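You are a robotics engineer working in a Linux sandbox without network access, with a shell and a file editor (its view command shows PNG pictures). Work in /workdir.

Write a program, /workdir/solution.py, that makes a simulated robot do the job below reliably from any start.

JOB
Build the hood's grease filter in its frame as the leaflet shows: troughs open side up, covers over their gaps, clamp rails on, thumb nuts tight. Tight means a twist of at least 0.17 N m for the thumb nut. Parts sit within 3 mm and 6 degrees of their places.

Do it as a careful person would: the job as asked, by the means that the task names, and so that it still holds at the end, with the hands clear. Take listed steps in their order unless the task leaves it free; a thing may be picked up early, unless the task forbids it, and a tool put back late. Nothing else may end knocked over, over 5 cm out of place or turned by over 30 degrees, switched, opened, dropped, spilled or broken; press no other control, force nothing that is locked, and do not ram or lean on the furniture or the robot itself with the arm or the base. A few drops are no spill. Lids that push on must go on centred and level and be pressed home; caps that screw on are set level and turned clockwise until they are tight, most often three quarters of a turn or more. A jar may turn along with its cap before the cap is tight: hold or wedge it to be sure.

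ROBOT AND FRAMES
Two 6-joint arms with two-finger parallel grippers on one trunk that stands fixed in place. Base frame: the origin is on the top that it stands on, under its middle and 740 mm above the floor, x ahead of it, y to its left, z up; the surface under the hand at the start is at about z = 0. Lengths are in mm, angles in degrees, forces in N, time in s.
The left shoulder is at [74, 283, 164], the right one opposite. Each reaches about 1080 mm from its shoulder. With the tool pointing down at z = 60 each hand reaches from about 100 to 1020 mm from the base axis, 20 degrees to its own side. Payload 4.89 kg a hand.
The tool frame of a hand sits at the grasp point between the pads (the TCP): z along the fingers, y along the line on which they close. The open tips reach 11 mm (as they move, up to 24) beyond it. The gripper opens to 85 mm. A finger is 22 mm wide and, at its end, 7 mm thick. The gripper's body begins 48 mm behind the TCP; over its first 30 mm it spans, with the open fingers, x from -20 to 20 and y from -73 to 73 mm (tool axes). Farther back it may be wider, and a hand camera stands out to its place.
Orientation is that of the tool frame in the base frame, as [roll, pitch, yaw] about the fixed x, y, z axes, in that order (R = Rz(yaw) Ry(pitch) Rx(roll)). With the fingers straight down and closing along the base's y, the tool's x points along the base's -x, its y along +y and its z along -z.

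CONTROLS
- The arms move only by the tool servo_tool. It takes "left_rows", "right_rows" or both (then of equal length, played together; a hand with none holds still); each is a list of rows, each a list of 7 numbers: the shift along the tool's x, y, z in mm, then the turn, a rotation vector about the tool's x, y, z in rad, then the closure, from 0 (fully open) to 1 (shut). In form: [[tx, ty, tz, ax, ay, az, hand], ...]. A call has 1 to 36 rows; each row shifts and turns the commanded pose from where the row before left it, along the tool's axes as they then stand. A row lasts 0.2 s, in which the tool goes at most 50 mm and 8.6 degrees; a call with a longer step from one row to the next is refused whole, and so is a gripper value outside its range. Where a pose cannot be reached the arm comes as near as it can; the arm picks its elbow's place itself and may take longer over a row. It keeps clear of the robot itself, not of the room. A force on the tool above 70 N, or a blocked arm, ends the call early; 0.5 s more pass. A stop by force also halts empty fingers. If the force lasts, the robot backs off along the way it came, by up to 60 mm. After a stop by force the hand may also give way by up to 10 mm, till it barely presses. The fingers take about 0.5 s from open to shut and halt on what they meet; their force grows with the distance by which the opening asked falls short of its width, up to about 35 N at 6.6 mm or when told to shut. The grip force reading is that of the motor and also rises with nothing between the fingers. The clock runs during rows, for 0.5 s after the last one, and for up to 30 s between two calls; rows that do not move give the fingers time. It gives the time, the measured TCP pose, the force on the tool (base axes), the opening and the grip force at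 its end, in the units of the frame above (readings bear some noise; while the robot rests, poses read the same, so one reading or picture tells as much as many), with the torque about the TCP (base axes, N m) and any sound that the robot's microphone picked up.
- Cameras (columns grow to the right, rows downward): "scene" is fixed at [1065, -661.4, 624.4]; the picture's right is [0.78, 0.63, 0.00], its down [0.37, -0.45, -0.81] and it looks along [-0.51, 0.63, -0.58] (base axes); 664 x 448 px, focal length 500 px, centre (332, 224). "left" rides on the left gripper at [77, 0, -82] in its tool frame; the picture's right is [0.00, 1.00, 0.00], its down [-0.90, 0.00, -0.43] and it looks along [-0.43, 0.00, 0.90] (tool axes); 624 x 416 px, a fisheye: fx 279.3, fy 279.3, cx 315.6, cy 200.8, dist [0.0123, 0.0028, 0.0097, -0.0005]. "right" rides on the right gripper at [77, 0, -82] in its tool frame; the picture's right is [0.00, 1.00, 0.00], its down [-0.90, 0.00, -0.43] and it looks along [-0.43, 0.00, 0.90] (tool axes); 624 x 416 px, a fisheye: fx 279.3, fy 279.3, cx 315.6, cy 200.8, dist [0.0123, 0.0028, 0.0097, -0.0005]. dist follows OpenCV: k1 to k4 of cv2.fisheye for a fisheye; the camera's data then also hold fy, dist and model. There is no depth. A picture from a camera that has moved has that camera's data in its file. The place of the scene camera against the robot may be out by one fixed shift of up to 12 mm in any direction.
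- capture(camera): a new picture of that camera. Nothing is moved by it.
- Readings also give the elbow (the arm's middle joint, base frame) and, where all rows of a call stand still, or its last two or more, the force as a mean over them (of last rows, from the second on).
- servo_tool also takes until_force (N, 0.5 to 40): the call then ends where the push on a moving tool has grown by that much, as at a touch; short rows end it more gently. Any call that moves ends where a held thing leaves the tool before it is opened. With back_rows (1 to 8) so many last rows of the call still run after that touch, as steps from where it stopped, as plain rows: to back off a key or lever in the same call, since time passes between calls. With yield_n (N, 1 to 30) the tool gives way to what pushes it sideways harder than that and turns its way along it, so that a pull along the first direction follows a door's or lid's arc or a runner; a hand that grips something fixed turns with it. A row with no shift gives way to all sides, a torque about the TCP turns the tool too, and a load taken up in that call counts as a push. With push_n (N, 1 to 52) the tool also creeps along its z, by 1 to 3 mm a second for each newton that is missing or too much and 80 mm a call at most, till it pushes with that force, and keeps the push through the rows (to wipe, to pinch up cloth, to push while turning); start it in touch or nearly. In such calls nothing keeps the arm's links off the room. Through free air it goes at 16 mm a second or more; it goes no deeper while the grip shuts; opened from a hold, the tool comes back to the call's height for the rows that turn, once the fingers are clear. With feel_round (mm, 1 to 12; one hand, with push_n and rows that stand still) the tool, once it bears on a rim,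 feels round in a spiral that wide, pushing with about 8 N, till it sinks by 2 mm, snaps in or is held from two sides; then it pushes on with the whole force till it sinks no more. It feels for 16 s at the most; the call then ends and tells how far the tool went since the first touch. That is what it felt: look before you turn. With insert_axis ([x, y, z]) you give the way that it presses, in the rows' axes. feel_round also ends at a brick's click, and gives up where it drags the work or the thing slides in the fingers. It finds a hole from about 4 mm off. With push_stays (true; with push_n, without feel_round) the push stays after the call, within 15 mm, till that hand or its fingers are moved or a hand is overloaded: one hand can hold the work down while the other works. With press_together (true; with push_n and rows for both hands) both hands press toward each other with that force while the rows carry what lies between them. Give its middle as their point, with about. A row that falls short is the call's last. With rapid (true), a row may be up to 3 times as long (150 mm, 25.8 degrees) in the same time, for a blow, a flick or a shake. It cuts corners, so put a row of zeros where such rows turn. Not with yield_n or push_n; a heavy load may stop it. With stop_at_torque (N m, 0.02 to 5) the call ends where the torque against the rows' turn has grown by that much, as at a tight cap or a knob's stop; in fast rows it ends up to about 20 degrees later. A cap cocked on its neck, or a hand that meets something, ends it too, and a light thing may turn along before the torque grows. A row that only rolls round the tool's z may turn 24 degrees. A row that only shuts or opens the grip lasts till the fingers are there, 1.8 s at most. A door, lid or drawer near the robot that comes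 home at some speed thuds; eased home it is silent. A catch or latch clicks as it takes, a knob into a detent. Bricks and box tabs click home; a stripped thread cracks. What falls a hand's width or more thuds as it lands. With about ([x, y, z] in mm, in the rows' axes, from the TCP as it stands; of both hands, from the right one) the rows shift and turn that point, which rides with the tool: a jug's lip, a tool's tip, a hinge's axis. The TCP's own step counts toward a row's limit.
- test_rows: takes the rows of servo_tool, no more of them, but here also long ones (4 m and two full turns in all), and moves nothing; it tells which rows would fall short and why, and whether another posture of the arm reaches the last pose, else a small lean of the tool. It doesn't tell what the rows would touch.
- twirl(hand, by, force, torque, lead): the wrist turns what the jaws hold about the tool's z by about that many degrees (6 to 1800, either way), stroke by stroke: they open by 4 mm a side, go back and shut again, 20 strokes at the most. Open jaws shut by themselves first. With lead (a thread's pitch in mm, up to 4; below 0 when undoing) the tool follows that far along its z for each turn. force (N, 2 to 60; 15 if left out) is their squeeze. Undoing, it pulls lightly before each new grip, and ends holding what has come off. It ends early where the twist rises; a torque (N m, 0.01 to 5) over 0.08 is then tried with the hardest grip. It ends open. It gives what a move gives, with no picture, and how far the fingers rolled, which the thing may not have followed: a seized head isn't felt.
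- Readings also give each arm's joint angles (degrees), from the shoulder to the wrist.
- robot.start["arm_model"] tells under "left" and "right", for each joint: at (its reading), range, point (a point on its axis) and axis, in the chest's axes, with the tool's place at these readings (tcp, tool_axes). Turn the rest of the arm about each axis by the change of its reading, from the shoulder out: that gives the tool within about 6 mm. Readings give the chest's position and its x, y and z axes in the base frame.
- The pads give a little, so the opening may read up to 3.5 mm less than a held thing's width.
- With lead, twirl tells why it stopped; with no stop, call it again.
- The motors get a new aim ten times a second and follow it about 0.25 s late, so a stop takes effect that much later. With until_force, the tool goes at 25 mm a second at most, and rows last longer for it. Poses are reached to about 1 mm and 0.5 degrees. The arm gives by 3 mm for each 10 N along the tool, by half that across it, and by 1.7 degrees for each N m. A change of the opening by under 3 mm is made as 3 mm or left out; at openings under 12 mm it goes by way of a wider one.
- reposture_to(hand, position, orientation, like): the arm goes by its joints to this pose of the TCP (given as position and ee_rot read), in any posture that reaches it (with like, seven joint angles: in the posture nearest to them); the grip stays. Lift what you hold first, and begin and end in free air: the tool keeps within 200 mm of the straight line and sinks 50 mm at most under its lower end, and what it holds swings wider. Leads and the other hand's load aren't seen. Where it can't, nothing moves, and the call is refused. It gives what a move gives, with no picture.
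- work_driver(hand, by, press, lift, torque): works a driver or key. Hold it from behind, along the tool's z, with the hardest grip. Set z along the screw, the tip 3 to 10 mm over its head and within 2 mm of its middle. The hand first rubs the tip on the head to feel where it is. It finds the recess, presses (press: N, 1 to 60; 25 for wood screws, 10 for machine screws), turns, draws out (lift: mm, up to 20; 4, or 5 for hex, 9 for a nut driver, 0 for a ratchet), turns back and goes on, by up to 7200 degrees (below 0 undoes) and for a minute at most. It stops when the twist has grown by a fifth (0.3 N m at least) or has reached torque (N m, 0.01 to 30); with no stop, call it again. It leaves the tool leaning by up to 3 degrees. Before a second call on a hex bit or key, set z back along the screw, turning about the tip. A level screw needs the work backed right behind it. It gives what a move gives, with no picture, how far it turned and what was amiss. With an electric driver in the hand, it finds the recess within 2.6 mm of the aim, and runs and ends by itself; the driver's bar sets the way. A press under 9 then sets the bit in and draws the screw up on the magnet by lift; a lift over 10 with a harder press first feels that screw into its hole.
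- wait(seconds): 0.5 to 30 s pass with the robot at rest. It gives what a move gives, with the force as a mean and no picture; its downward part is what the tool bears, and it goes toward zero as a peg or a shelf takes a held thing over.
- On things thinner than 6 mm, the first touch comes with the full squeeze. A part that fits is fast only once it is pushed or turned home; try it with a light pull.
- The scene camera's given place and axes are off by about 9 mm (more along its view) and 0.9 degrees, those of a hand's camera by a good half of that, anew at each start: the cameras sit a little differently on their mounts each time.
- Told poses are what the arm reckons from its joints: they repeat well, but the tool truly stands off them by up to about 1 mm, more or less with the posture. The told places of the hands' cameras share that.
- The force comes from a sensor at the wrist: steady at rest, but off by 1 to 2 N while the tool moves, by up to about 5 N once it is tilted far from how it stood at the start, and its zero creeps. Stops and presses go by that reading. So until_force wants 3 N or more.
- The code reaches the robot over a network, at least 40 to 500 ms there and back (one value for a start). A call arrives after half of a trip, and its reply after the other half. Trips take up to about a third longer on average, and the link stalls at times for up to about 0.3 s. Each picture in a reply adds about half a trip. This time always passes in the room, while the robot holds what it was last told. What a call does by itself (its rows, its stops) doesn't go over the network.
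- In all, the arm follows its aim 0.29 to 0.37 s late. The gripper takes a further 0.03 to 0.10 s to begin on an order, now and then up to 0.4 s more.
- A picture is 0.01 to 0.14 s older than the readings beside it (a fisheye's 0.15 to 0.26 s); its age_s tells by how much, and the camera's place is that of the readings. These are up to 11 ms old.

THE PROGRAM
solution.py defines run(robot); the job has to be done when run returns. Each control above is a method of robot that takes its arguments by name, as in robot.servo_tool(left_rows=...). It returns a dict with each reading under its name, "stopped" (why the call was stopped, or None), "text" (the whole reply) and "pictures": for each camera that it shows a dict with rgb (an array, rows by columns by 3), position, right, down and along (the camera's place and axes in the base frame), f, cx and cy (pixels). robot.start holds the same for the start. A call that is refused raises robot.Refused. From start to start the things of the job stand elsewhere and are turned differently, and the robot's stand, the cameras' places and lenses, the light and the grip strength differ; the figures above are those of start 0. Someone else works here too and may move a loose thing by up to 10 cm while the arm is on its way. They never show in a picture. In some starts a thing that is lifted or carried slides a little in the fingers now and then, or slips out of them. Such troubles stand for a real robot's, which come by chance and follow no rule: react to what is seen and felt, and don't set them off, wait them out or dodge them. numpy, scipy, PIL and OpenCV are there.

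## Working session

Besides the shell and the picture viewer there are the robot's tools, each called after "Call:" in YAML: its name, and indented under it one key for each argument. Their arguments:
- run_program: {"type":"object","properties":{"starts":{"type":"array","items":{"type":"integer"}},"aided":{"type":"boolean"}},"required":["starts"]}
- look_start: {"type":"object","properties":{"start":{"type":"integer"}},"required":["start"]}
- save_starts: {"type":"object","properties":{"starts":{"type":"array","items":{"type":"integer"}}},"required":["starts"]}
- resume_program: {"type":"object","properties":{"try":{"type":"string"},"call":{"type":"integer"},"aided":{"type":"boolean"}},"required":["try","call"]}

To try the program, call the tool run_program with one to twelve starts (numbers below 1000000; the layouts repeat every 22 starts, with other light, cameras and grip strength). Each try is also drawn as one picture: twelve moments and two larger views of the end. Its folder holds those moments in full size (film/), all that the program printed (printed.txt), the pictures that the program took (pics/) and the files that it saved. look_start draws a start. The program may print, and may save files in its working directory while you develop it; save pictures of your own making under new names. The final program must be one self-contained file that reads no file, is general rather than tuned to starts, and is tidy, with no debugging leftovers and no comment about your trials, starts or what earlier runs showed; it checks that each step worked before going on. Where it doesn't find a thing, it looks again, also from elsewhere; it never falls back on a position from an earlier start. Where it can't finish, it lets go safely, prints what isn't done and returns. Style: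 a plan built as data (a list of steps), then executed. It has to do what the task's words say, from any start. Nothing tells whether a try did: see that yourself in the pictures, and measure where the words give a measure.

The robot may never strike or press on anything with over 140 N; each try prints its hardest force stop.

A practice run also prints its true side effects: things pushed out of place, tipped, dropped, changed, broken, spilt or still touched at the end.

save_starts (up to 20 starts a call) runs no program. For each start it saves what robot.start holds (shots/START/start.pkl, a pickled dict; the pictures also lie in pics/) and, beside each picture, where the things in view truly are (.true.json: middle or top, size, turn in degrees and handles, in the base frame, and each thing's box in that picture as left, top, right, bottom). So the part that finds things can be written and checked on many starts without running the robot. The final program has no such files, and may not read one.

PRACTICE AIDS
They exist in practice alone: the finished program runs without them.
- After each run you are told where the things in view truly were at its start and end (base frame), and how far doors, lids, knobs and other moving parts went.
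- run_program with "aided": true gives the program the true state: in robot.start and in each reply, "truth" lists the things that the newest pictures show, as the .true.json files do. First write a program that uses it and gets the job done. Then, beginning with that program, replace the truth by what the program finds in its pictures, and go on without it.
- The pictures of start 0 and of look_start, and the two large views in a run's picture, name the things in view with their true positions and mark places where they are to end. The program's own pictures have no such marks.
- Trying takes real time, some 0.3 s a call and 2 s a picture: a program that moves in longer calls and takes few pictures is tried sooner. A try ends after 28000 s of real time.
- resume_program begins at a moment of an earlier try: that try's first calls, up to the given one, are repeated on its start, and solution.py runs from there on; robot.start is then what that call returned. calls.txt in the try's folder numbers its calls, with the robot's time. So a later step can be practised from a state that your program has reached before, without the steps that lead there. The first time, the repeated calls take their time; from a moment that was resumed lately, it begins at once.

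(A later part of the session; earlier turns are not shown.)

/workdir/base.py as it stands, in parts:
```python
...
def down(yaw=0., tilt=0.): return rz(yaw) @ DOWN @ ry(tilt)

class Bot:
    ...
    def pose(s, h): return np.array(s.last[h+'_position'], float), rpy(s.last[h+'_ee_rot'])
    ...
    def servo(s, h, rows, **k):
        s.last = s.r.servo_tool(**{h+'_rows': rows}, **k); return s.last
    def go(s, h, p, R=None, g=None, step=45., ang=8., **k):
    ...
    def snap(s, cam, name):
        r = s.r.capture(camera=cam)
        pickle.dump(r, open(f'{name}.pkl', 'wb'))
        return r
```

Call:
run_program:
  starts: [0]
  aided: true

```text
start 0: the program ran to its end; ended at 38 s after 25 calls; force stops 0; side effects: none; picture: runs/003_start0/film.png
truly, at the start (base frame, mm): filter frame middle [507.0, 16.0, 24.0], turned 95.0 degrees; baffle trough middle [571.0, -295.0, 17.0], turned 90.0 degrees; baffle trough middle [505.0, -295.0, 17.0], turned 90.0 degrees; baffle trough middle [439.0, -295.0, 17.0], turned 90.0 degrees; baffle trough middle [373.0, -295.0, 17.0], turned 90.0 degrees; baffle cover middle [503.0, 325.0, 17.0], turned 91.0 degrees; baffle cover middle [437.0, 324.0, 17.0], turned 91.0 degrees; baffle cover middle [371.0, 322.0, 17.0], turned 91.0 degrees; clamp rail middle [635.0, 329.0, 26.0], turned 91.0 degrees; clamp rail middle [569.0, 327.0, 26.0], turned 91.0 degrees; thumb nut middle [654.0, -439.0, 12.0], turned 9.0 degrees; thumb nut middle [584.0, -480.0, 8.0], turned -32.0 degrees; thumb nut middle [684.0, -52.0, 8.0], turned -95.0 degrees; thumb nut middle [624.0, -180.0, 16.0], turned -45.0 degrees; cover board middle [503.0, 325.0, 4.0], turned 91.0 degrees; trough board middle [505.0, -295.0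, 4.0], turned 90.0 degrees
truly, at the end (base frame, mm): filter frame middle [507.0, 16.0, 24.0], turned 95.0 degrees; baffle trough middle [571.0, -295.0, 17.0], turned 90.0 degrees; baffle trough middle [505.0, -295.0, 17.0], turned 90.0 degrees; baffle trough middle [439.0, -295.0, 17.0], turned 90.0 degrees; baffle trough middle [373.0, -295.0, 17.0], turned 90.0 degrees; baffle cover middle [503.0, 325.0, 17.0], turned 91.0 degrees; baffle cover middle [437.0, 324.0, 17.0], turned 91.0 degrees; baffle cover middle [371.0, 322.0, 17.0], turned 91.0 degrees; clamp rail middle [635.0, 329.0, 26.0], turned 91.0 degrees; clamp rail middle [569.0, 327.0, 26.0], turned 91.0 degrees; thumb nut middle [654.0, -439.0, 12.0], turned 9.0 degrees; thumb nut middle [584.0, -480.0, 8.0], turned -32.0 degrees; thumb nut middle [684.0, -52.0, 8.0], turned -95.0 degrees; thumb nut middle [624.0, -180.0, 16.0], turned -45.0 degrees; leaflet middle [182.0, 70.0, 133.0], turned 83.0 degrees; cover board middle [503.0, 325.0, 4.0], turned 91.0 degrees
16 200] err [-0.4 -0.4 -0.8] ang 0.14 None F [0.0, 0.7, 1.0] w 85.2 t 3.3 [31.3, 20.2, 0.0, 87.8, 107.9, 90.1, 31.3]
taken
dict_keys(['stopped', 'text', 'taken', 'truth', 'pictures'])
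clock: 3.3
left_position: [500.1, 399.6, 299.8]
left_ee_rot: [-180.0, 0.0, 180.0]
left_wrist_force: [-0.3, 0.0, 0.1]
left_wrist_torque: [-0.01, -0.04, 0.0]
left_width: 85.2
left_grip_force: 0.1
left_joint angles: [-15.1, -9.5, 0.0, 105.5, 96.0, 90.0, -15.1]
left_elbow: [-5.9, 395.0, 583.0]
right_position: [519.6, 15.6, 199.2]
right_ee_rot: [-179.9, -0.1, -180.0]
right_wrist_force: [0.0, 0.7, 1.0]
right_wrist_torque: [-0.11, 0.0, 0.02]
right_width: 85.2
right_grip_force: 0.1
right_joint angles: [31.3, 20.2, 0.0, 87.8, 107.9, 90.1, 31.3]
right_elbow: [182.1, -338.2, 563.0]
right joints allow a turn about the tool's z of: [140.0, -200.0]
chest position: [-0.0, -0.0, 164.1]
chest axes: [[1.0, 0.0001, 0.0], [-0.0001, 1.0, 0.0], [0.0, 0.0, 1.0]]
dict_keys([])
right go [515.1  16.  153.1] err [ 0.47 -0.2   0.46] ang 0.15 None F [2.9, -0.2, 1.4] w 85.2 t 5.7 [27.1, 32.2, 0.0, 74.4, 84.2, 78.9, 24.8]
right go [475.1  90.   73.1] err [ 0.37  0.4  -0.44] ang 0.14 None F [2.2, -0.5, 0.9] w 85.2 t 8.0 [34.0, 38.8, 0.0, 76.4, 94.1, 76.5, 31.4]
right go [595.1  90.   73.1] err [ 0.77 -1.1  -0.04] ang 0.11 None F [2.5, 0.6, 0.3] w 85.2 t 10.2 [29.1, 51.5, 0.0, 53.0, 82.4, 78.1, 26.7]
right go [507.  77. 108.] err [-0.2  0.8  0.5] ang 0.25 None F [0.3, 0.1, 0.3] w 85.2 t 14.3 [36.5, 29.4, 0.0, 88.6, 118.1, 90.0, -53.2]
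right go [440. 117.  88.] err [-0.6  0.2 -0.7] ang 0.46 None F [0.1, -0.1, 0.7] w 85.2 t 16.4 [43.1, 29.7, 0.0, 91.5, 120.8, 90.2, -47.0]
right go [570. 127.  88.] err [ 0.3 -0.6  1.1] ang 0.33 None F [0.0, -0.3, 0.4] w 85.2 t 18.6 [36.6, 40.5, 0.0, 72.9, 113.4, 90.0, -53.0]
right go [ 677. -430.   88.] err [ 1.1  1.3 -2.2] ang 0.37 None F [-0.5, 0.2, 0.5] w 85.2 t 23.8 [-13.4, 24.9, 0.0, 99.5, 124.7, 89.9, -13.6]
right go [ 667. -439.   48.] err [-0.1  0.2  0.2] ang 0.47 None F [-0.4, 0.4, 1.3] w 85.2 t 25.7 [-14.5, 27.0, 0.0, 103.0, 129.6, 89.9, -14.2]
right go [405.   18.  232.6] err [-1.87 -1.9  -1.22] ang 0.45 None F [0.3, -0.4, 0.4] w 85.2 t 31.4 [33.4, 6.8, 0.0, 100.6, 107.9, 80.2, -86.9]
right go [291.6 -60.9 237. ] err [-0.76  0.18 -0.19] ang 0.55 None F [3.6, 0.5, 0.9] w 85.2 t 34.4 [26.5, 1.6, 0.0, 104.0, 76.6, 69.6, -148.7]
right go [291.6 119.1 237. ] err [-0.26  0.58 -1.49] ang 0.59 None F [3.0, -0.1, 1.1] w 85.2 t 37.2 [42.3, 20.3, 0.0, 82.8, 79.4, 63.2, -133.3]
```

Call:
save_starts:
  starts: [20,21,22,23]

```text
shots/20: start.pkl, pics/000_scene.true.json, pics/000_right.true.json, pics/000_left.true.json
shots/21: start.pkl, pics/000_scene.true.json, pics/000_right.true.json, pics/000_left.true.json
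shots/22: start.pkl, pics/000_scene.true.json, pics/000_right.true.json, pics/000_left.true.json
shots/23: start.pkl, pics/000_scene.true.json, pics/000_right.true.json, pics/000_left.true.json
```

```bash
cd /workdir; ls runs/003_start0 runs/003_start0/pics; head -c 1500 runs/003_start0/printed.txt; cat runs/003_start0/calls.txt | head; cat > mont.py <<'E'
import sys,pickle,cv2,numpy as np
def load(f):
    if f.endswith('.pkl'):
        r=pickle.load(open(f,'rb')); p=list(r['pictures'].values())[0] if 'pictures' in r else r
        return p['rgb'][:,:,::-1]
    return cv2.imread(f)
def mont(out,ims,cols,sc=1):
    ims=[cv2.resize(i,None,fx=sc,fy=sc,interpolation=cv2.INTER_CUBIC) if sc!=1 else i for i in ims]
    h=max(i.shape[0] for i in ims); w=max(i.shape[1] for i in ims)
    rows=(len(ims)+cols-1)//cols
    m=np.zeros((rows*h,cols*w,3),np.uint8)
    for k,i in enumerate(ims): m[k//cols*h:k//cols*h+i.shape[0],k%cols*w:k%cols*w+i.shape[1]]=i
    cv2.imwrite(out,m)
if __name__=='__main__':
    mont(sys.argv[1],[load(f) for f in sys.argv[4:]],int(sys.argv[2]),float(sys.argv[3]))
E
D=runs/003_start0; F=$(dirname $(find $D -name top.pkl)); echo $F; python3 mont.py view/a.png 2 1.5 $F/leaf1.pkl $F/leaf2.pkl $F/top.pkl $F/side.pkl
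```

```text
runs/003_start0:
a.pkl
calls.txt
film
film.png
leaf0.pkl
leaf1.pkl
leaf2.pkl
nuts.pkl
nuts2.pkl
pics
printed.txt
side.pkl
side2.pkl
side3.pkl
solution.py
top.pkl
top2.pkl
top3.pkl

runs/003_start0/pics:
000_left.json
000_left.png
000_right.json
000_right.png
000_scene.json
000_scene.png
003_right.json
003_right.png
006_right.json
006_right.png
008_right.json
008_right.png
010_right.json
010_right.png
013_right.json
013_right.png
016_right.json
016_right.png
018_right.json
018_right.png
021_right.json
021_right.png
023_right.json
023_right.png
026_right.json
026_right.png
028_right.json
028_right.png
031_right.json
031_right.png
dict_keys(['stopped', 'text', 'clock', 'left_position', 'left_ee_rot', 'left_wrist_force', 'left_wrist_torque', 'left_width', 'left_grip_force', 'left_joint angles', 'left_elbow', 'right_position', 'right_ee_rot', 'right_wrist_force', 'right_wrist_torque', 'right_width', 'right_grip_force', 'right_joint angles', 'right_elbow', 'chest position', 'chest axes', 'truth', 'pictures', 'arm_model'])
{'filter frame': {'name': 'filter frame', 'centre': [507.0, 16.0, 24.0], 'size': [282.0, 268.0, 48.0], 'yaw': 95.0, 'tilt': 0, 'foot_top_z': [0.0, 48.0]}, 'baffle trough': {'name': 'baffle trough', 'centre': [373.0, -295.0, 17.0], 'size': [196.0, 40.0, 18.0], 'yaw': 90.0, 'tilt': 0, 'foot_top_z': [8.0, 26.0]}, 'baffle cover': {'name': 'baffle cover', 'centre': [371.0, 322.0, 17.0], 'size': [216.0, 40.0, 18.0], 'yaw': 91.0, 'tilt': 0, 'foot_top_z': [8.0, 26.0]}, 'clamp rail': {'name': 'clamp rail', 'centre': [569.0, 327.0, 26.0], 'size': [250.0, 40.0, 35.0], 'yaw': 91.0, 'tilt': 0, 'foot_top_z': [8.0, 43.0]}, 'thumb nut': {'name': 'thumb nut', 'centre': [624.0, -180.0, 16.0], 'size': [25.0, 25.0, 15.0], 'yaw': -45.0, 'tilt': 0, 'foot_top_z': [8.0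, 23.0]}, 'cover board': {'name': 'cover board', 'centre': [503.0, 325.0, 4.0], 'size': [270.0, 330.0, 8.0], 'yaw': 91.0, 'tilt': 0, 'foot_top_z': [0.0, 8.0]}, 'trough board': {'name': 'trough board', 'centre': [505.0, -295.0, 4.0], 'size': [250.0, 330.0, 8.0], 'yaw': 90.0, 'tilt': 0, 'foot_top_z': [0.0, 8.0]}}
left go [500 400 300] err [-0.3 -0.11 1.3 s servo_tool
2 3.3 s servo_tool
3 3.6 s capture
4 5.7 s servo_tool
5 6.1 s capture
6 8.0 s servo_tool
7 8.4 s capture
8 10.2 s servo_tool
9 10.8 s capture
10 14.3 s servo_tool
runs/003_start0
```

View /workdir/view/a.png

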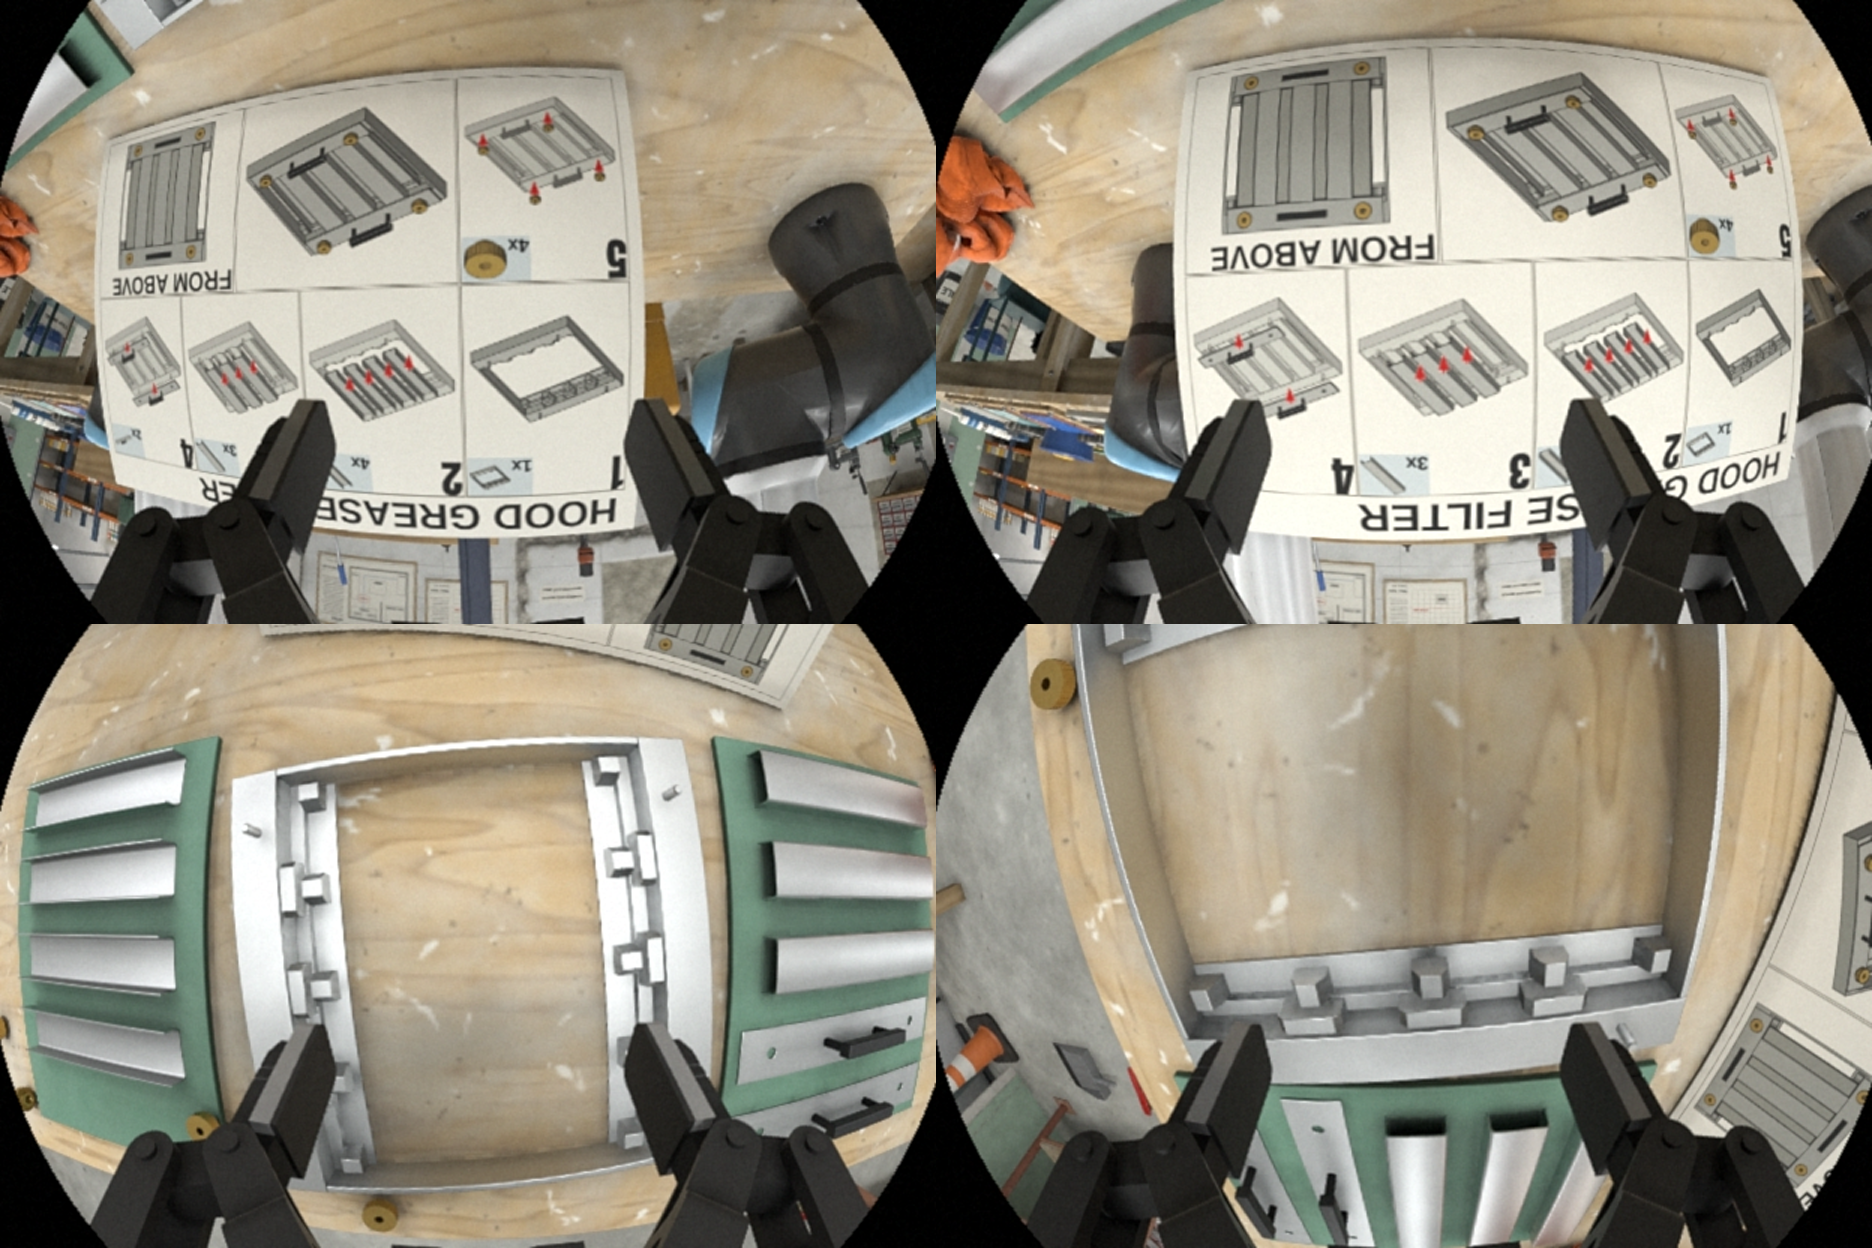

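```bash
cd /workdir; F=runs/003_start0; python3 mont.py view/a.png 2 1.5 $F/top2.pkl $F/side2.pkl $F/nuts2.pkl $F/side3.pkl
python3 - <<'E'
from mont import *
a=load('runs/003_start0/leaf2.pkl')[::-1,::-1]
b=load('runs/003_start0/nuts2.pkl')
cv2.imwrite('view/b.png',cv2.resize(a[220:400,30:470],None,fx=3.5,fy=3.5,interpolation=cv2.INTER_CUBIC))
E
```

```text
(no output)
```

View /workdir/view/a.png

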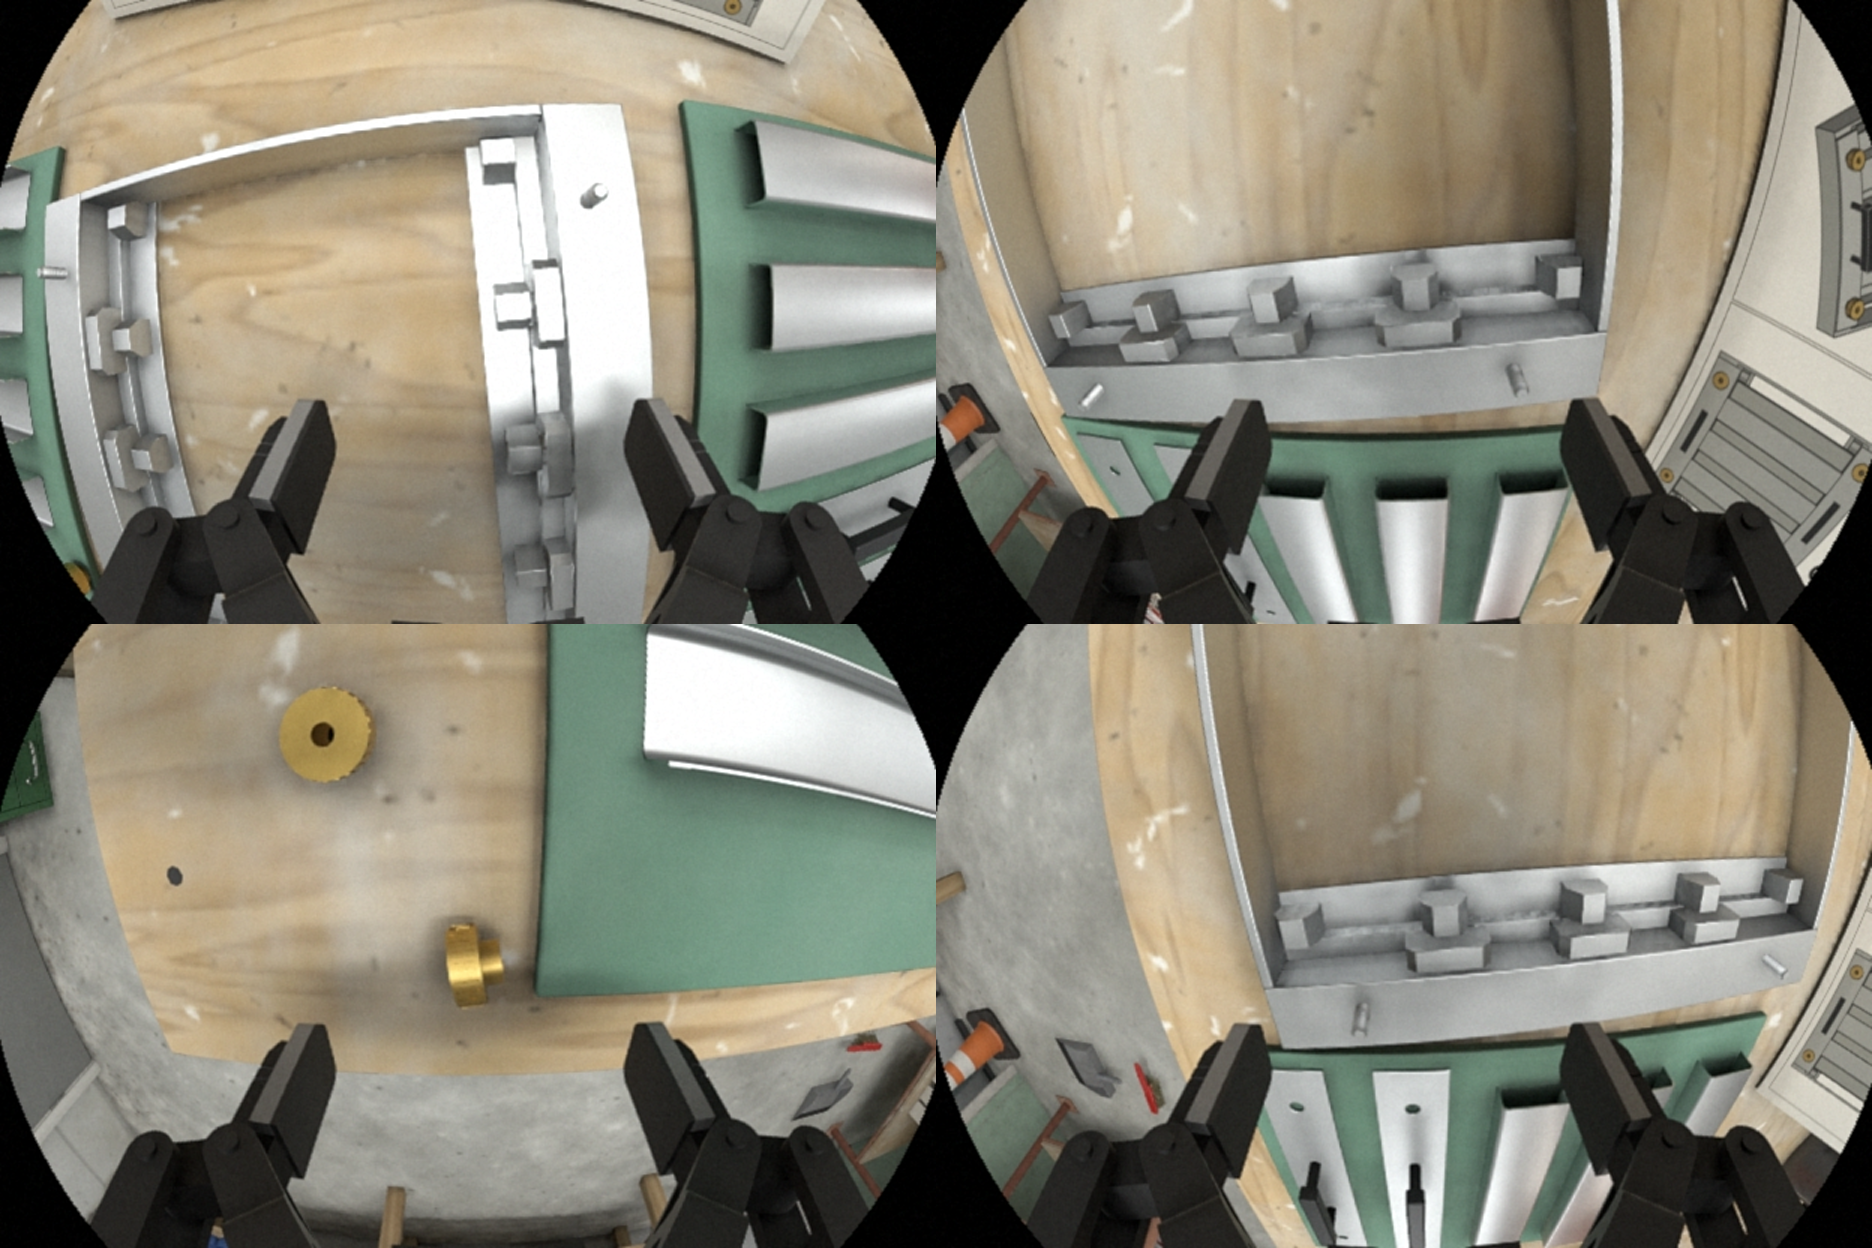

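View /workdir/view/b.png

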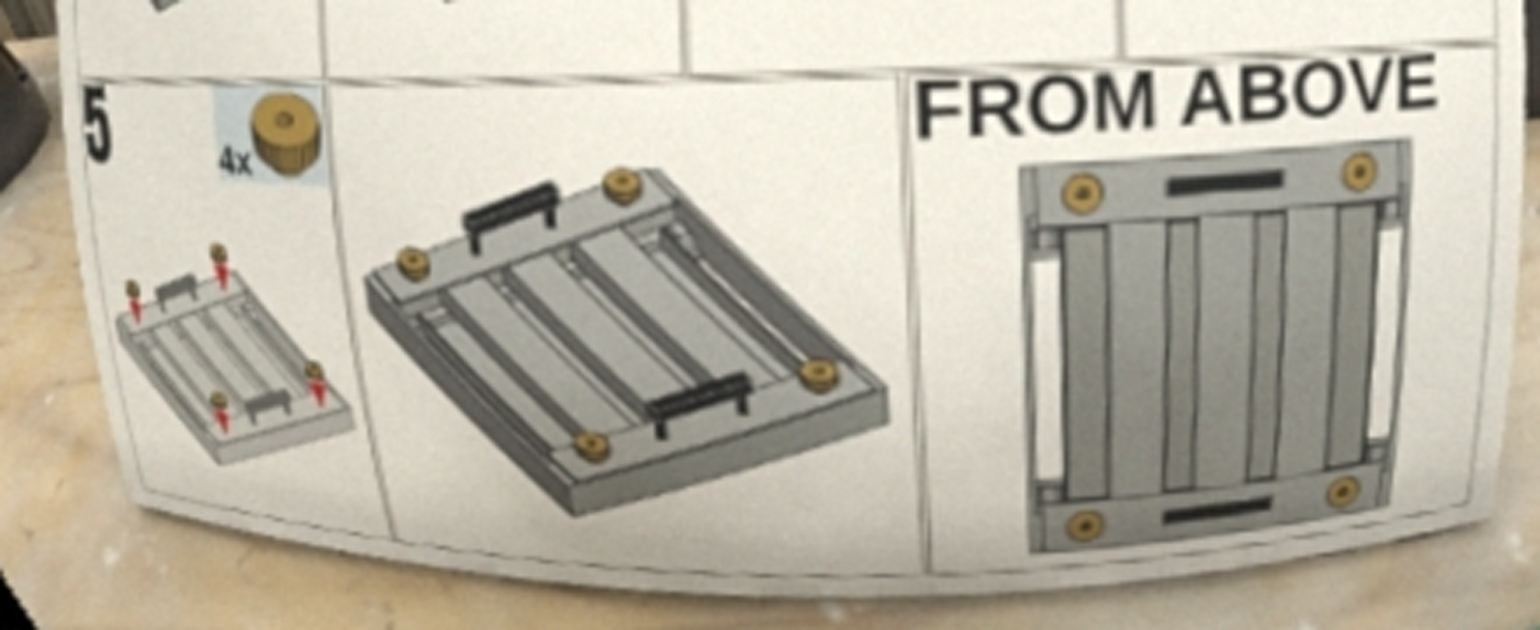

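```bash
cd /workdir; cat > ex2.py <<'E'
def run(robot):
    b = Bot(robot)
    Z=lambda n,g=0:[[0,0,0,0,0,0,g]]*n
    def pr(tag,h='right'): print(tag, b.last[h+'_position'], b.last[h+'_ee_rot'], b.last[h+'_wrist_force'], b.last[h+'_width'], b.last[h+'_grip_force'], b.last['clock'], b.last['stopped'])
    b.go('left', [500, 450, 300], down(0))
    b.go('right', [520, 16, 200], down(0, 0))
    for i in range(2):
        b.last=robot.wait(seconds=0.5); pr('wait')
    for i in range(3):
        b.servo('right',Z(1)); pr('zero')
    for d in [0.3,0.3,0.3,0.3,1,1,-1,-1,-0.3,-0.3,-0.3]:
        b.servo('right',[[d,d,d,0,0,0,0]]); pr('step %s'%d)
    for d in [0.2,0.2,0.2,-0.2,-0.2]:
        a=np.radians(d); b.servo('right',[[0,0,0,a,a,a,0]]); pr('rot %s'%d)
    for g in [0.1,0.2,0.3,0.4,0.5,0.6,0.7,0.8,0.9,1.0,0.7,0.5,0.4,0]:
        b.servo('right',Z(2,g)); pr('g %s'%g)
    for g in [0,0.3,0.5,0.7,0.85,1.0]:
        b.go('right',[507,16,35],down(0),g=g)
        b.servo('right',[[0,0,2,0,0,0,g]]*16,until_force=4); pr('touch %s'%g)
        b.last=robot.wait(seconds=0.5); pr('wait')
        print(b.last['text'][:200] if g==0 else '')
        b.go('right',[507,16,35],down(0),g=g)
        b.last=robot.wait(seconds=0.5)
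        b.snap('right','g%d'%(g*100))
    b.go('right',[507,16,150],down(0),g=0)
    k=0
    for c,yaw,tilt in [([470,16,300],0,0),([507,16,260],0,25),([507,-30,280],90,0),([507,60,280],-90,0),([507,16,220],90,25),([507,16,220],-90,25),([560,16,260],160,0),([540,0,200],150,15),([440,-60,170],45,0),([440,90,170],-45,0),([570,-60,160],-45,10),([570,90,160],45,10),([507,20,130],95,0),([507,10,130],-85,0),([500,-300,240],0,10),([500,-300,200],90,10),([600,-400,130],90,0),([600,-440,130],-90,0),([540,-439,110],0,-20),([560,327,200],0,10),([600,260,160],90,0),([440,300,200],90,10)]:
        R = down(yaw, tilt)
        p=np.array(c) - R @ [77, 0, -82]
        q,_=b.pose('right')
        if np.linalg.norm(p-q)>200: b.go('right',[q[0],q[1],150],None)
        if k==19: b.go('left',[400,600,350])
        b.go('right', p, R)
        b.last=robot.wait(seconds=0.6)
        r=b.r.capture(camera='right'); r.update({a:v for a,v in b.last.items() if a.startswith('right')}); pickle.dump(r,open('c%02d.pkl'%k,'wb')); k+=1
E
cat base.py ex2.py > solution.py
```

```text
(no output)
```

Call:
run_program:
  starts: [0]

```text
start 0: the program ran to its end; ended at 234 s after 145 calls; force stops 0; side effects: filter leaflet is still touched; picture: runs/005_start0/film.png
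truly, at the start (base frame, mm): filter frame middle [507.0, 16.0, 24.0], turned 95.0 degrees; baffle trough middle [571.0, -295.0, 17.0], turned 90.0 degrees; baffle trough middle [505.0, -295.0, 17.0], turned 90.0 degrees; baffle trough middle [439.0, -295.0, 17.0], turned 90.0 degrees; baffle trough middle [373.0, -295.0, 17.0], turned 90.0 degrees; baffle cover middle [503.0, 325.0, 17.0], turned 91.0 degrees; baffle cover middle [437.0, 324.0, 17.0], turned 91.0 degrees; baffle cover middle [371.0, 322.0, 17.0], turned 91.0 degrees; clamp rail middle [635.0, 329.0, 26.0], turned 91.0 degrees; clamp rail middle [569.0, 327.0, 26.0], turned 91.0 degrees; thumb nut middle [654.0, -439.0, 12.0], turned 9.0 degrees; thumb nut middle [584.0, -480.0, 8.0], turned -32.0 degrees; thumb nut middle [684.0, -52.0, 8.0], turned -95.0 degrees; thumb nut middle [624.0, -180.0, 16.0], turned -45.0 degrees; cover board middle [503.0, 325.0, 4.0], turned 91.0 degrees; trough board middle [505.0, -295.0, 4.0], turned 90.0 degrees
truly, at the end (base frame, mm): filter frame middle [507.0, 16.0, 24.0], turned 95.0 degrees; baffle trough middle [571.0, -295.0, 17.0], turned 90.0 degrees; baffle trough middle [505.0, -295.0, 17.0], turned 90.0 degrees; baffle trough middle [439.0, -295.0, 17.0], turned 90.0 degrees; baffle trough middle [373.0, -295.0, 17.0], turned 90.0 degrees; baffle cover middle [516.0, 320.0, 17.0], turned 94.0 degrees; baffle cover middle [451.0, 315.0, 17.0], turned 95.0 degrees; baffle cover middle [387.0, 310.0, 17.0], turned 96.0 degrees; clamp rail middle [648.0, 330.0, 26.0], turned 95.0 degrees; clamp rail middle [582.0, 325.0, 26.0], turned 94.0 degrees; thumb nut middle [654.0, -439.0, 12.0], turned 9.0 degrees; thumb nut middle [584.0, -480.0, 8.0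], turned -32.0 degrees; thumb nut middle [684.0, -52.0, 8.0], turned -95.0 degrees; thumb nut middle [624.0, -180.0, 16.0], turned -45.0 degrees; cover board middle [519.0, 320.0, 4.0], turned 95.0 degrees; orange work t-shirt middle [338.0, 618.0, 44.0], its own corners (two of the hem, then the upper outer ends) [[330.0, 712.0, 3.0], [356.0, 608.0, 2.0], [209.0, 699.0, 12.0], [397.0, 687.0, 1.0]], the middle of its top edge [306.0, 508.0, 5.0], 12% lying open
34.1, 26.3, 0.0, 97.1, 123.2, 90.1, 79.0]
right go [ 613.6 -103.6   65.9] err [ 1.15 -0.75  0.83] ang 0.36 None F [-0.2, 0.8, 0.0] w 84.9 t 164.9 [14.2, 29.8, 0.0, 94.2, 119.1, 81.4, 58.7]
right go [ 614.4 -104.1  150. ] err [-0.2  0.2  0.2] ang 0.14 None F [0.3, 0.7, 0.7] w 84.9 t 168.5 [14.2, 24.3, 0.0, 88.9, 108.4, 81.4, 58.8]
right go [613.6 133.6  65.9] err [-0.85  1.25 -0.37] ang 0.47 None F [0.2, 0.4, 0.0] w 84.9 t 171.9 [35.8, 52.8, 0.0, 52.0, 94.5, 91.8, -9.1]
right go [500.3  96.7  48. ] err [-0.29 -1.21 -0.1 ] ang 0.47 None F [-0.1, 1.2, -0.4] w 84.9 t 176.5 [38.1, 34.6, 0.0, 90.3, 125.2, 89.8, -57.2]
right go [513.7 -66.7  48. ] err [-5.91 63.41 -0.1 ] ang 69.60 None F [-0.1, 1.4, 0.0] w 84.9 t 182.7 [30.3, 27.4, 0.0, 102.5, 130.1, 90.1, -175.1]
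right go [507.7  -3.2 150. ] err [ 0.2  0.  -0.1] ang 0.10 None F [0.2, 0.9, 0.1] w 84.9 t 186.4 [30.3, 19.8, 0.0, 96.3, 116.3, 90.1, -175.0]
right go [ 561.6 -300.   145.9] err [-53.39 297.     4.13] ang 154.20 None F [0.3, 0.8, -0.2] w 84.9 t 187.6 [30.3, 19.9, 0.0, 96.1, 116.2, 90.1, -175.6]
right go [508.3  -3.  150. ] err [ 0.   0.  -0.1] ang 0.00 None F [0.1, 0.8, 0.1] w 84.9 t 191.1 [30.3, 19.9, 0.0, 96.1, 116.2, 90.1, -175.6]
right go [ 500.  -238.4  105.9] err [-0.6  -0.29  1.03] ang 0.14 None F [-0.8, 1.0, -0.1] w 84.9 t 195.2 [11.2, 8.3, 0.0, 118.7, 125.0, 99.9, -78.5]
right go [ 600. -323.   48.] err [-0.2 -0.2  0.6] ang 0.00 None F [-0.3, 0.3, 0.8] w 84.9 t 199.3 [-4.0, 20.5, 0.0, 113.3, 133.8, 90.0, -93.9]
right go [ 600. -517.   48.] err [ 0.  -0.4 -0.4] ang 0.45 None F [-0.5, 1.3, 0.7] w 84.9 t 207.1 [-24.5, 20.7, 0.0, 113.2, 133.7, 89.6, 65.3]
right go [ 640.4 -439.    59.3] err [ 0.3   0.1  -0.38] ang 0.39 None F [-2.3, 0.8, -0.5] w 84.9 t 212.7 [-17.6, 20.0, 0.0, 122.2, 161.6, 84.4, -16.7]
right go [ 640.7 -438.8  150. ] err [0.  0.2 0.4] ang 0.10 None F [-2.6, 1.8, -0.4] w 84.9 t 216.4 [-17.6, 10.0, 0.0, 117.3, 146.6, 84.4, -16.5]
left go [400 600 350] err [-0.7 -0.1  0.3] ang 0.30 None F [0.2, -0.3, 0.1] w 85.2 t 218.4 [-48.5, -18.0, 0.0, 104.5, 86.4, 89.8, -48.5]
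right go [621.6 327.  105.9] err [ -0.19 -64.7    3.13] ang 2.61 None F [1.3, 0.7, 0.5] w 84.9 t 223.2 [40.5, 75.7, 0.0, 1.1, 71.3, 85.1, 40.3]
right go [600. 337.  78.] err [ 16.9 -67.2  27.2] ang 78.97 None F [0.8, -0.6, 0.7] w 84.9 t 226.8 [41.3, 75.3, 0.0, 2.5, 73.0, 86.0, 29.9]
right go [440.  361.6 105.9] err [ 1.   -2.79  2.33] ang 0.73 None F [0.5, 0.5, 0.3] w 84.9 t 231.9 [56.6, 75.5, 0.0, 1.2, 69.0, 95.6, -33.2]
```

```bash
cd /workdir; head -62 runs/005_start0/printed.txt | cut -c1-150; ls runs/005_start0/film
```

```text
left go [500 450 300] err [0.2 0.3 0.1] ang 0.22 None F [0.0, -0.1, 0.1] w 85.2 t 1.5 [-21.8, -9.4, 0.0, 105.5, 96.0, 89.8, -21.8]
right go [520  16 200] err [-0.5 -0.5 -0.2] ang 0.10 None F [-0.3, 0.0, 1.0] w 85.2 t 3.5 [31.3, 20.1, 0.0, 87.8, 107.9, 90.1, 31.3]
wait [519.5, 15.5, 199.7] [180.0, 0.0, -180.0] [-0.2, 0.1, 1.0] 85.2 0.1 5.0 None
wait [519.5, 15.5, 199.7] [180.0, 0.0, -180.0] [-0.1, 0.1, 1.0] 85.2 0.1 6.4 None
zero [519.5, 15.5, 199.7] [180.0, 0.0, -180.0] [-0.3, 0.1, 0.7] 85.2 0.2 7.6 None
zero [519.5, 15.5, 199.7] [180.0, 0.0, -180.0] [-0.1, 0.1, 0.8] 85.2 0.1 8.8 None
zero [519.5, 15.5, 199.7] [180.0, 0.0, -180.0] [-0.1, 0.1, 0.7] 85.2 0.0 10.1 None
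step 0.3 [519.5, 15.5, 199.7] [180.0, 0.0, -180.0] [-0.4, 0.0, 1.0] 85.2 0.1 11.3 None
step 0.3 [518.8, 16.1, 198.7] [180.0, 0.0, -180.0] [-0.5, 0.1, 0.8] 85.2 0.1 12.5 None
step 0.3 [518.7, 16.1, 198.7] [180.0, 0.0, -180.0] [-0.4, 0.0, 0.8] 85.2 0.1 13.7 None
step 0.3 [518.7, 16.2, 198.7] [180.0, 0.0, -180.0] [-0.4, 0.4, 1.1] 85.2 0.0 15.0 None
step 1 [517.7, 17.9, 197.5] [180.0, 0.0, -180.0] [-0.4, 0.6, 1.3] 85.2 0.1 16.2 None
step 1 [516.7, 18.6, 196.7] [180.0, 0.0, -180.0] [-0.4, 0.8, 0.7] 85.2 0.0 17.5 None
step -1 [517.5, 17.8, 197.5] [180.0, 0.0, -180.0] [-0.1, 0.8, 0.8] 85.2 0.2 18.6 None
step -1 [518.1, 17.2, 198.3] [180.0, 0.0, -180.0] [-0.3, 0.9, 0.8] 85.2 0.1 19.9 None
step -0.3 [518.6, 16.3, 198.6] [180.0, 0.0, -180.0] [-0.5, 0.7, 0.8] 85.2 0.1 21.1 None
step -0.3 [518.6, 16.3, 198.6] [180.0, 0.0, -180.0] [-0.4, 0.8, 0.7] 85.2 0.1 22.3 None
step -0.3 [519.5, 15.5, 199.7] [180.0, 0.0, -180.0] [-1.0, 0.5, 0.0] 85.2 0.0 23.5 None
rot 0.2 [519.7, 15.5, 199.8] [-179.8, -0.4, -180.0] [-0.7, 1.1, 0.3] 85.2 0.2 24.8 None
rot 0.2 [519.6, 15.6, 199.6] [-179.7, -0.4, 179.5] [-0.7, 0.9, 0.6] 85.2 0.0 25.9 None
rot 0.2 [519.6, 15.6, 199.8] [-179.4, -0.8, 179.5] [-0.4, 0.4, 0.4] 85.2 0.1 27.1 None
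rot -0.2 [519.5, 15.6, 199.4] [-179.7, -0.4, 179.5] [-0.9, 0.6, 0.0] 85.2 0.0 28.4 None
rot -0.2 [519.5, 15.6, 199.6] [-179.7, -0.4, 179.5] [-0.9, 0.6, 0.2] 85.2 0.0 29.6 None
g 0.1 [519.5, 15.6, 199.6] [-179.7, -0.4, -180.0] [-0.8, 0.4, 0.1] 77.1 0.0 31.2 None
g 0.2 [519.5, 15.6, 199.5] [-179.7, -0.4, -180.0] [-0.6, 0.4, 0.3] 68.1 0.1 32.9 None
g 0.3 [519.5, 15.6, 199.6] [-179.7, -0.4, -180.0] [-0.9, 0.6, 0.3] 60.0 0.0 34.3 None
g 0.4 [519.5, 15.6, 199.5] [-179.7, -0.4, -180.0] [-0.8, 0.5, 0.4] 51.3 0.1 35.9 None
g 0.5 [519.5, 15.6, 199.5] [-179.7, -0.4, -180.0] [-0.8, 0.5, 0.4] 42.0 0.0 37.5 None
g 0.6 [519.5, 15.6, 199.5] [-179.7, -0.4, -180.0] [-0.9, 0.9, 0.4] 33.9 0.0 39.0 None
g 0.7 [519.5, 15.6, 199.5] [-179.7, -0.4, -180.0] [-1.0, 0.7, 0.4] 25.2 0.1 40.6 None
g 0.8 [519.5, 15.6, 199.5] [-179.7, -0.4, -180.0] [-0.9, 0.6, 0.4] 17.1 0.1 42.2 None
g 0.9 [519.5, 15.6, 199.5] [-179.7, -0.4, -180.0] [-0.7, 0.5, 0.3] 8.4 0.0 43.8 None
g 1.0 [519.5, 15.6, 199.5] [-179.7, -0.4, -180.0] [-0.9, 0.8, 0.4] 0.0 25.9 45.6 None
g 0.7 [519.5, 15.6, 199.5] [-179.7, -0.4, -180.0] [-1.0, 0.8, 0.2] 26.1 0.1 47.2 None
g 0.5 [519.5, 15.6, 199.5] [-179.7, -0.4, -180.0] [-0.7, 0.6, 0.3] 42.9 0.0 48.8 None
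g 0.4 [519.5, 15.6, 199.4] [-179.7, -0.4, -180.0] [-1.1, 0.8, 0.3] 50.7 0.0 50.4 None
g 0 [519.5, 15.6, 199.5] [-179.7, -0.4, -180.0] [-0.7, 0.6, 0.2] 84.9 0.0 52.1 None
right go [507  16  35] err [ 0.5 -0.4 -0.3] ang 0.00 None F [-0.2, 0.7, 1.6] w 84.9 t 54.0 [31.8, 30.0, 0.0, 100.7, 130.6, 90.0, 31.8]
touch 0 [507.9, 16.1, 10.9] [-180.0, 0.0, -180.0] [-0.5, 0.6, 1.4] 84.9 0.5 57.7 stopped in row 14 (right hand): the force on the tool changed by as m
wait [507.9, 16.1, 10.9] [-180.0, 0.0, -180.0] [-0.4, 0.8, 1.2] 84.9 0.0 59.2 None
clock: 59.2
left_position: [500.2, 450.2, 300.0]
left_ee_rot: [-180.0, 0.0, 180.0]
left_wrist_force: [0.0, -0.2, 0.3]
left_mean force: [0.01, -0.12, 0.08]
left_wrist_torque: [0.0, 0.02, -0.05]
left_wi
right go [507  16  35] err [-0.5  0.2  0.1] ang 0.14 None F [-0.1, 0.8, 0.8] w 84.9 t 60.4 [31.9, 29.9, 0.0, 100.8, 130.8, 90.0, 31.9]
right go [507  16  35] err [-0.4  0.1 -0.3] ang 0.10 None F [-0.4, 0.7, 0.7] w 60.0 t 63.7 [31.9, 29.9, 0.0, 100.7, 130.7, 90.0, 31.9]
touch 0.3 [506.6, 16.1, 18.9] [-180.0, 0.0, -180.0] [-0.1, 0.7, 1.3] 60.0 0.2 66.7 stopped in row 10 (right hand): the force on the tool changed by as
wait [506.6, 16.1, 18.9] [-180.0, 0.0, -180.0] [0.1, 0.6, 1.1] 60.0 0.0 68.2 None

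right go [507  16  35] err [-0.3 -0.1 -0.3] ang 0.10 None F [0.2, 1.1, -0.1] w 60.0 t 69.4 [31.9, 30.0, 0.0, 100.7, 130.8, 89.9, 31.8]
right go [507  16  35] err [-0.2 -0.2 -0.3] ang 0.10 None F [0.2, 1.0, 0.0] w 42.9 t 72.7 [31.9, 30.0, 0.0, 100.7, 130.7, 90.0, 31.8]
touch 0.5 [507.9, 16.7, 22.0] [-180.0, 0.0, -180.0] [-0.8, 0.9, 1.0] 42.9 0.1 75.3 stopped in row 9 (right hand): the force on the tool changed by as 
wait [507.8, 16.7, 22.0] [179.9, 0.0, -180.0] [-0.9, 0.6, 0.9] 42.9 0.1 76.8 None

right go [507  16  35] err [-0.4 -0.2 -0.2] ang 0.50 None F [-0.2, 0.5, 0.1] w 42.9 t 78.0 [32.1, 29.9, 0.0, 100.8, 130.8, 90.5, 32.0]
right go [507  16  35] err [-0.4 -0.4  0.5] ang 0.10 None F [-0.5, 0.5, 0.1] w 26.1 t 82.0 [31.9, 29.9, 0.0, 100.7, 130.6, 90.0, 31.8]
touch 0.7 [506.6, 15.9, 23.7] [-180.0, 0.0, -180.0] [-0.3, 0.3, 1.2] 26.1 0.1 84.6 stopped in row 8 (right hand): the force on the tool changed by as 
wait [506.6, 15.8, 23.7] [179.9, 0.0, -180.0] [-0.2, 0.5, 0.9] 26.1 0.1 86.1 None

00_0s.png
01_19s.png
02_37s.png
03_49s.png
04_67s.png
05_85s.png
06_102s.png
07_127s.png
08_151s.png
09_172s.png
10_207s.png
11_234s.png
```

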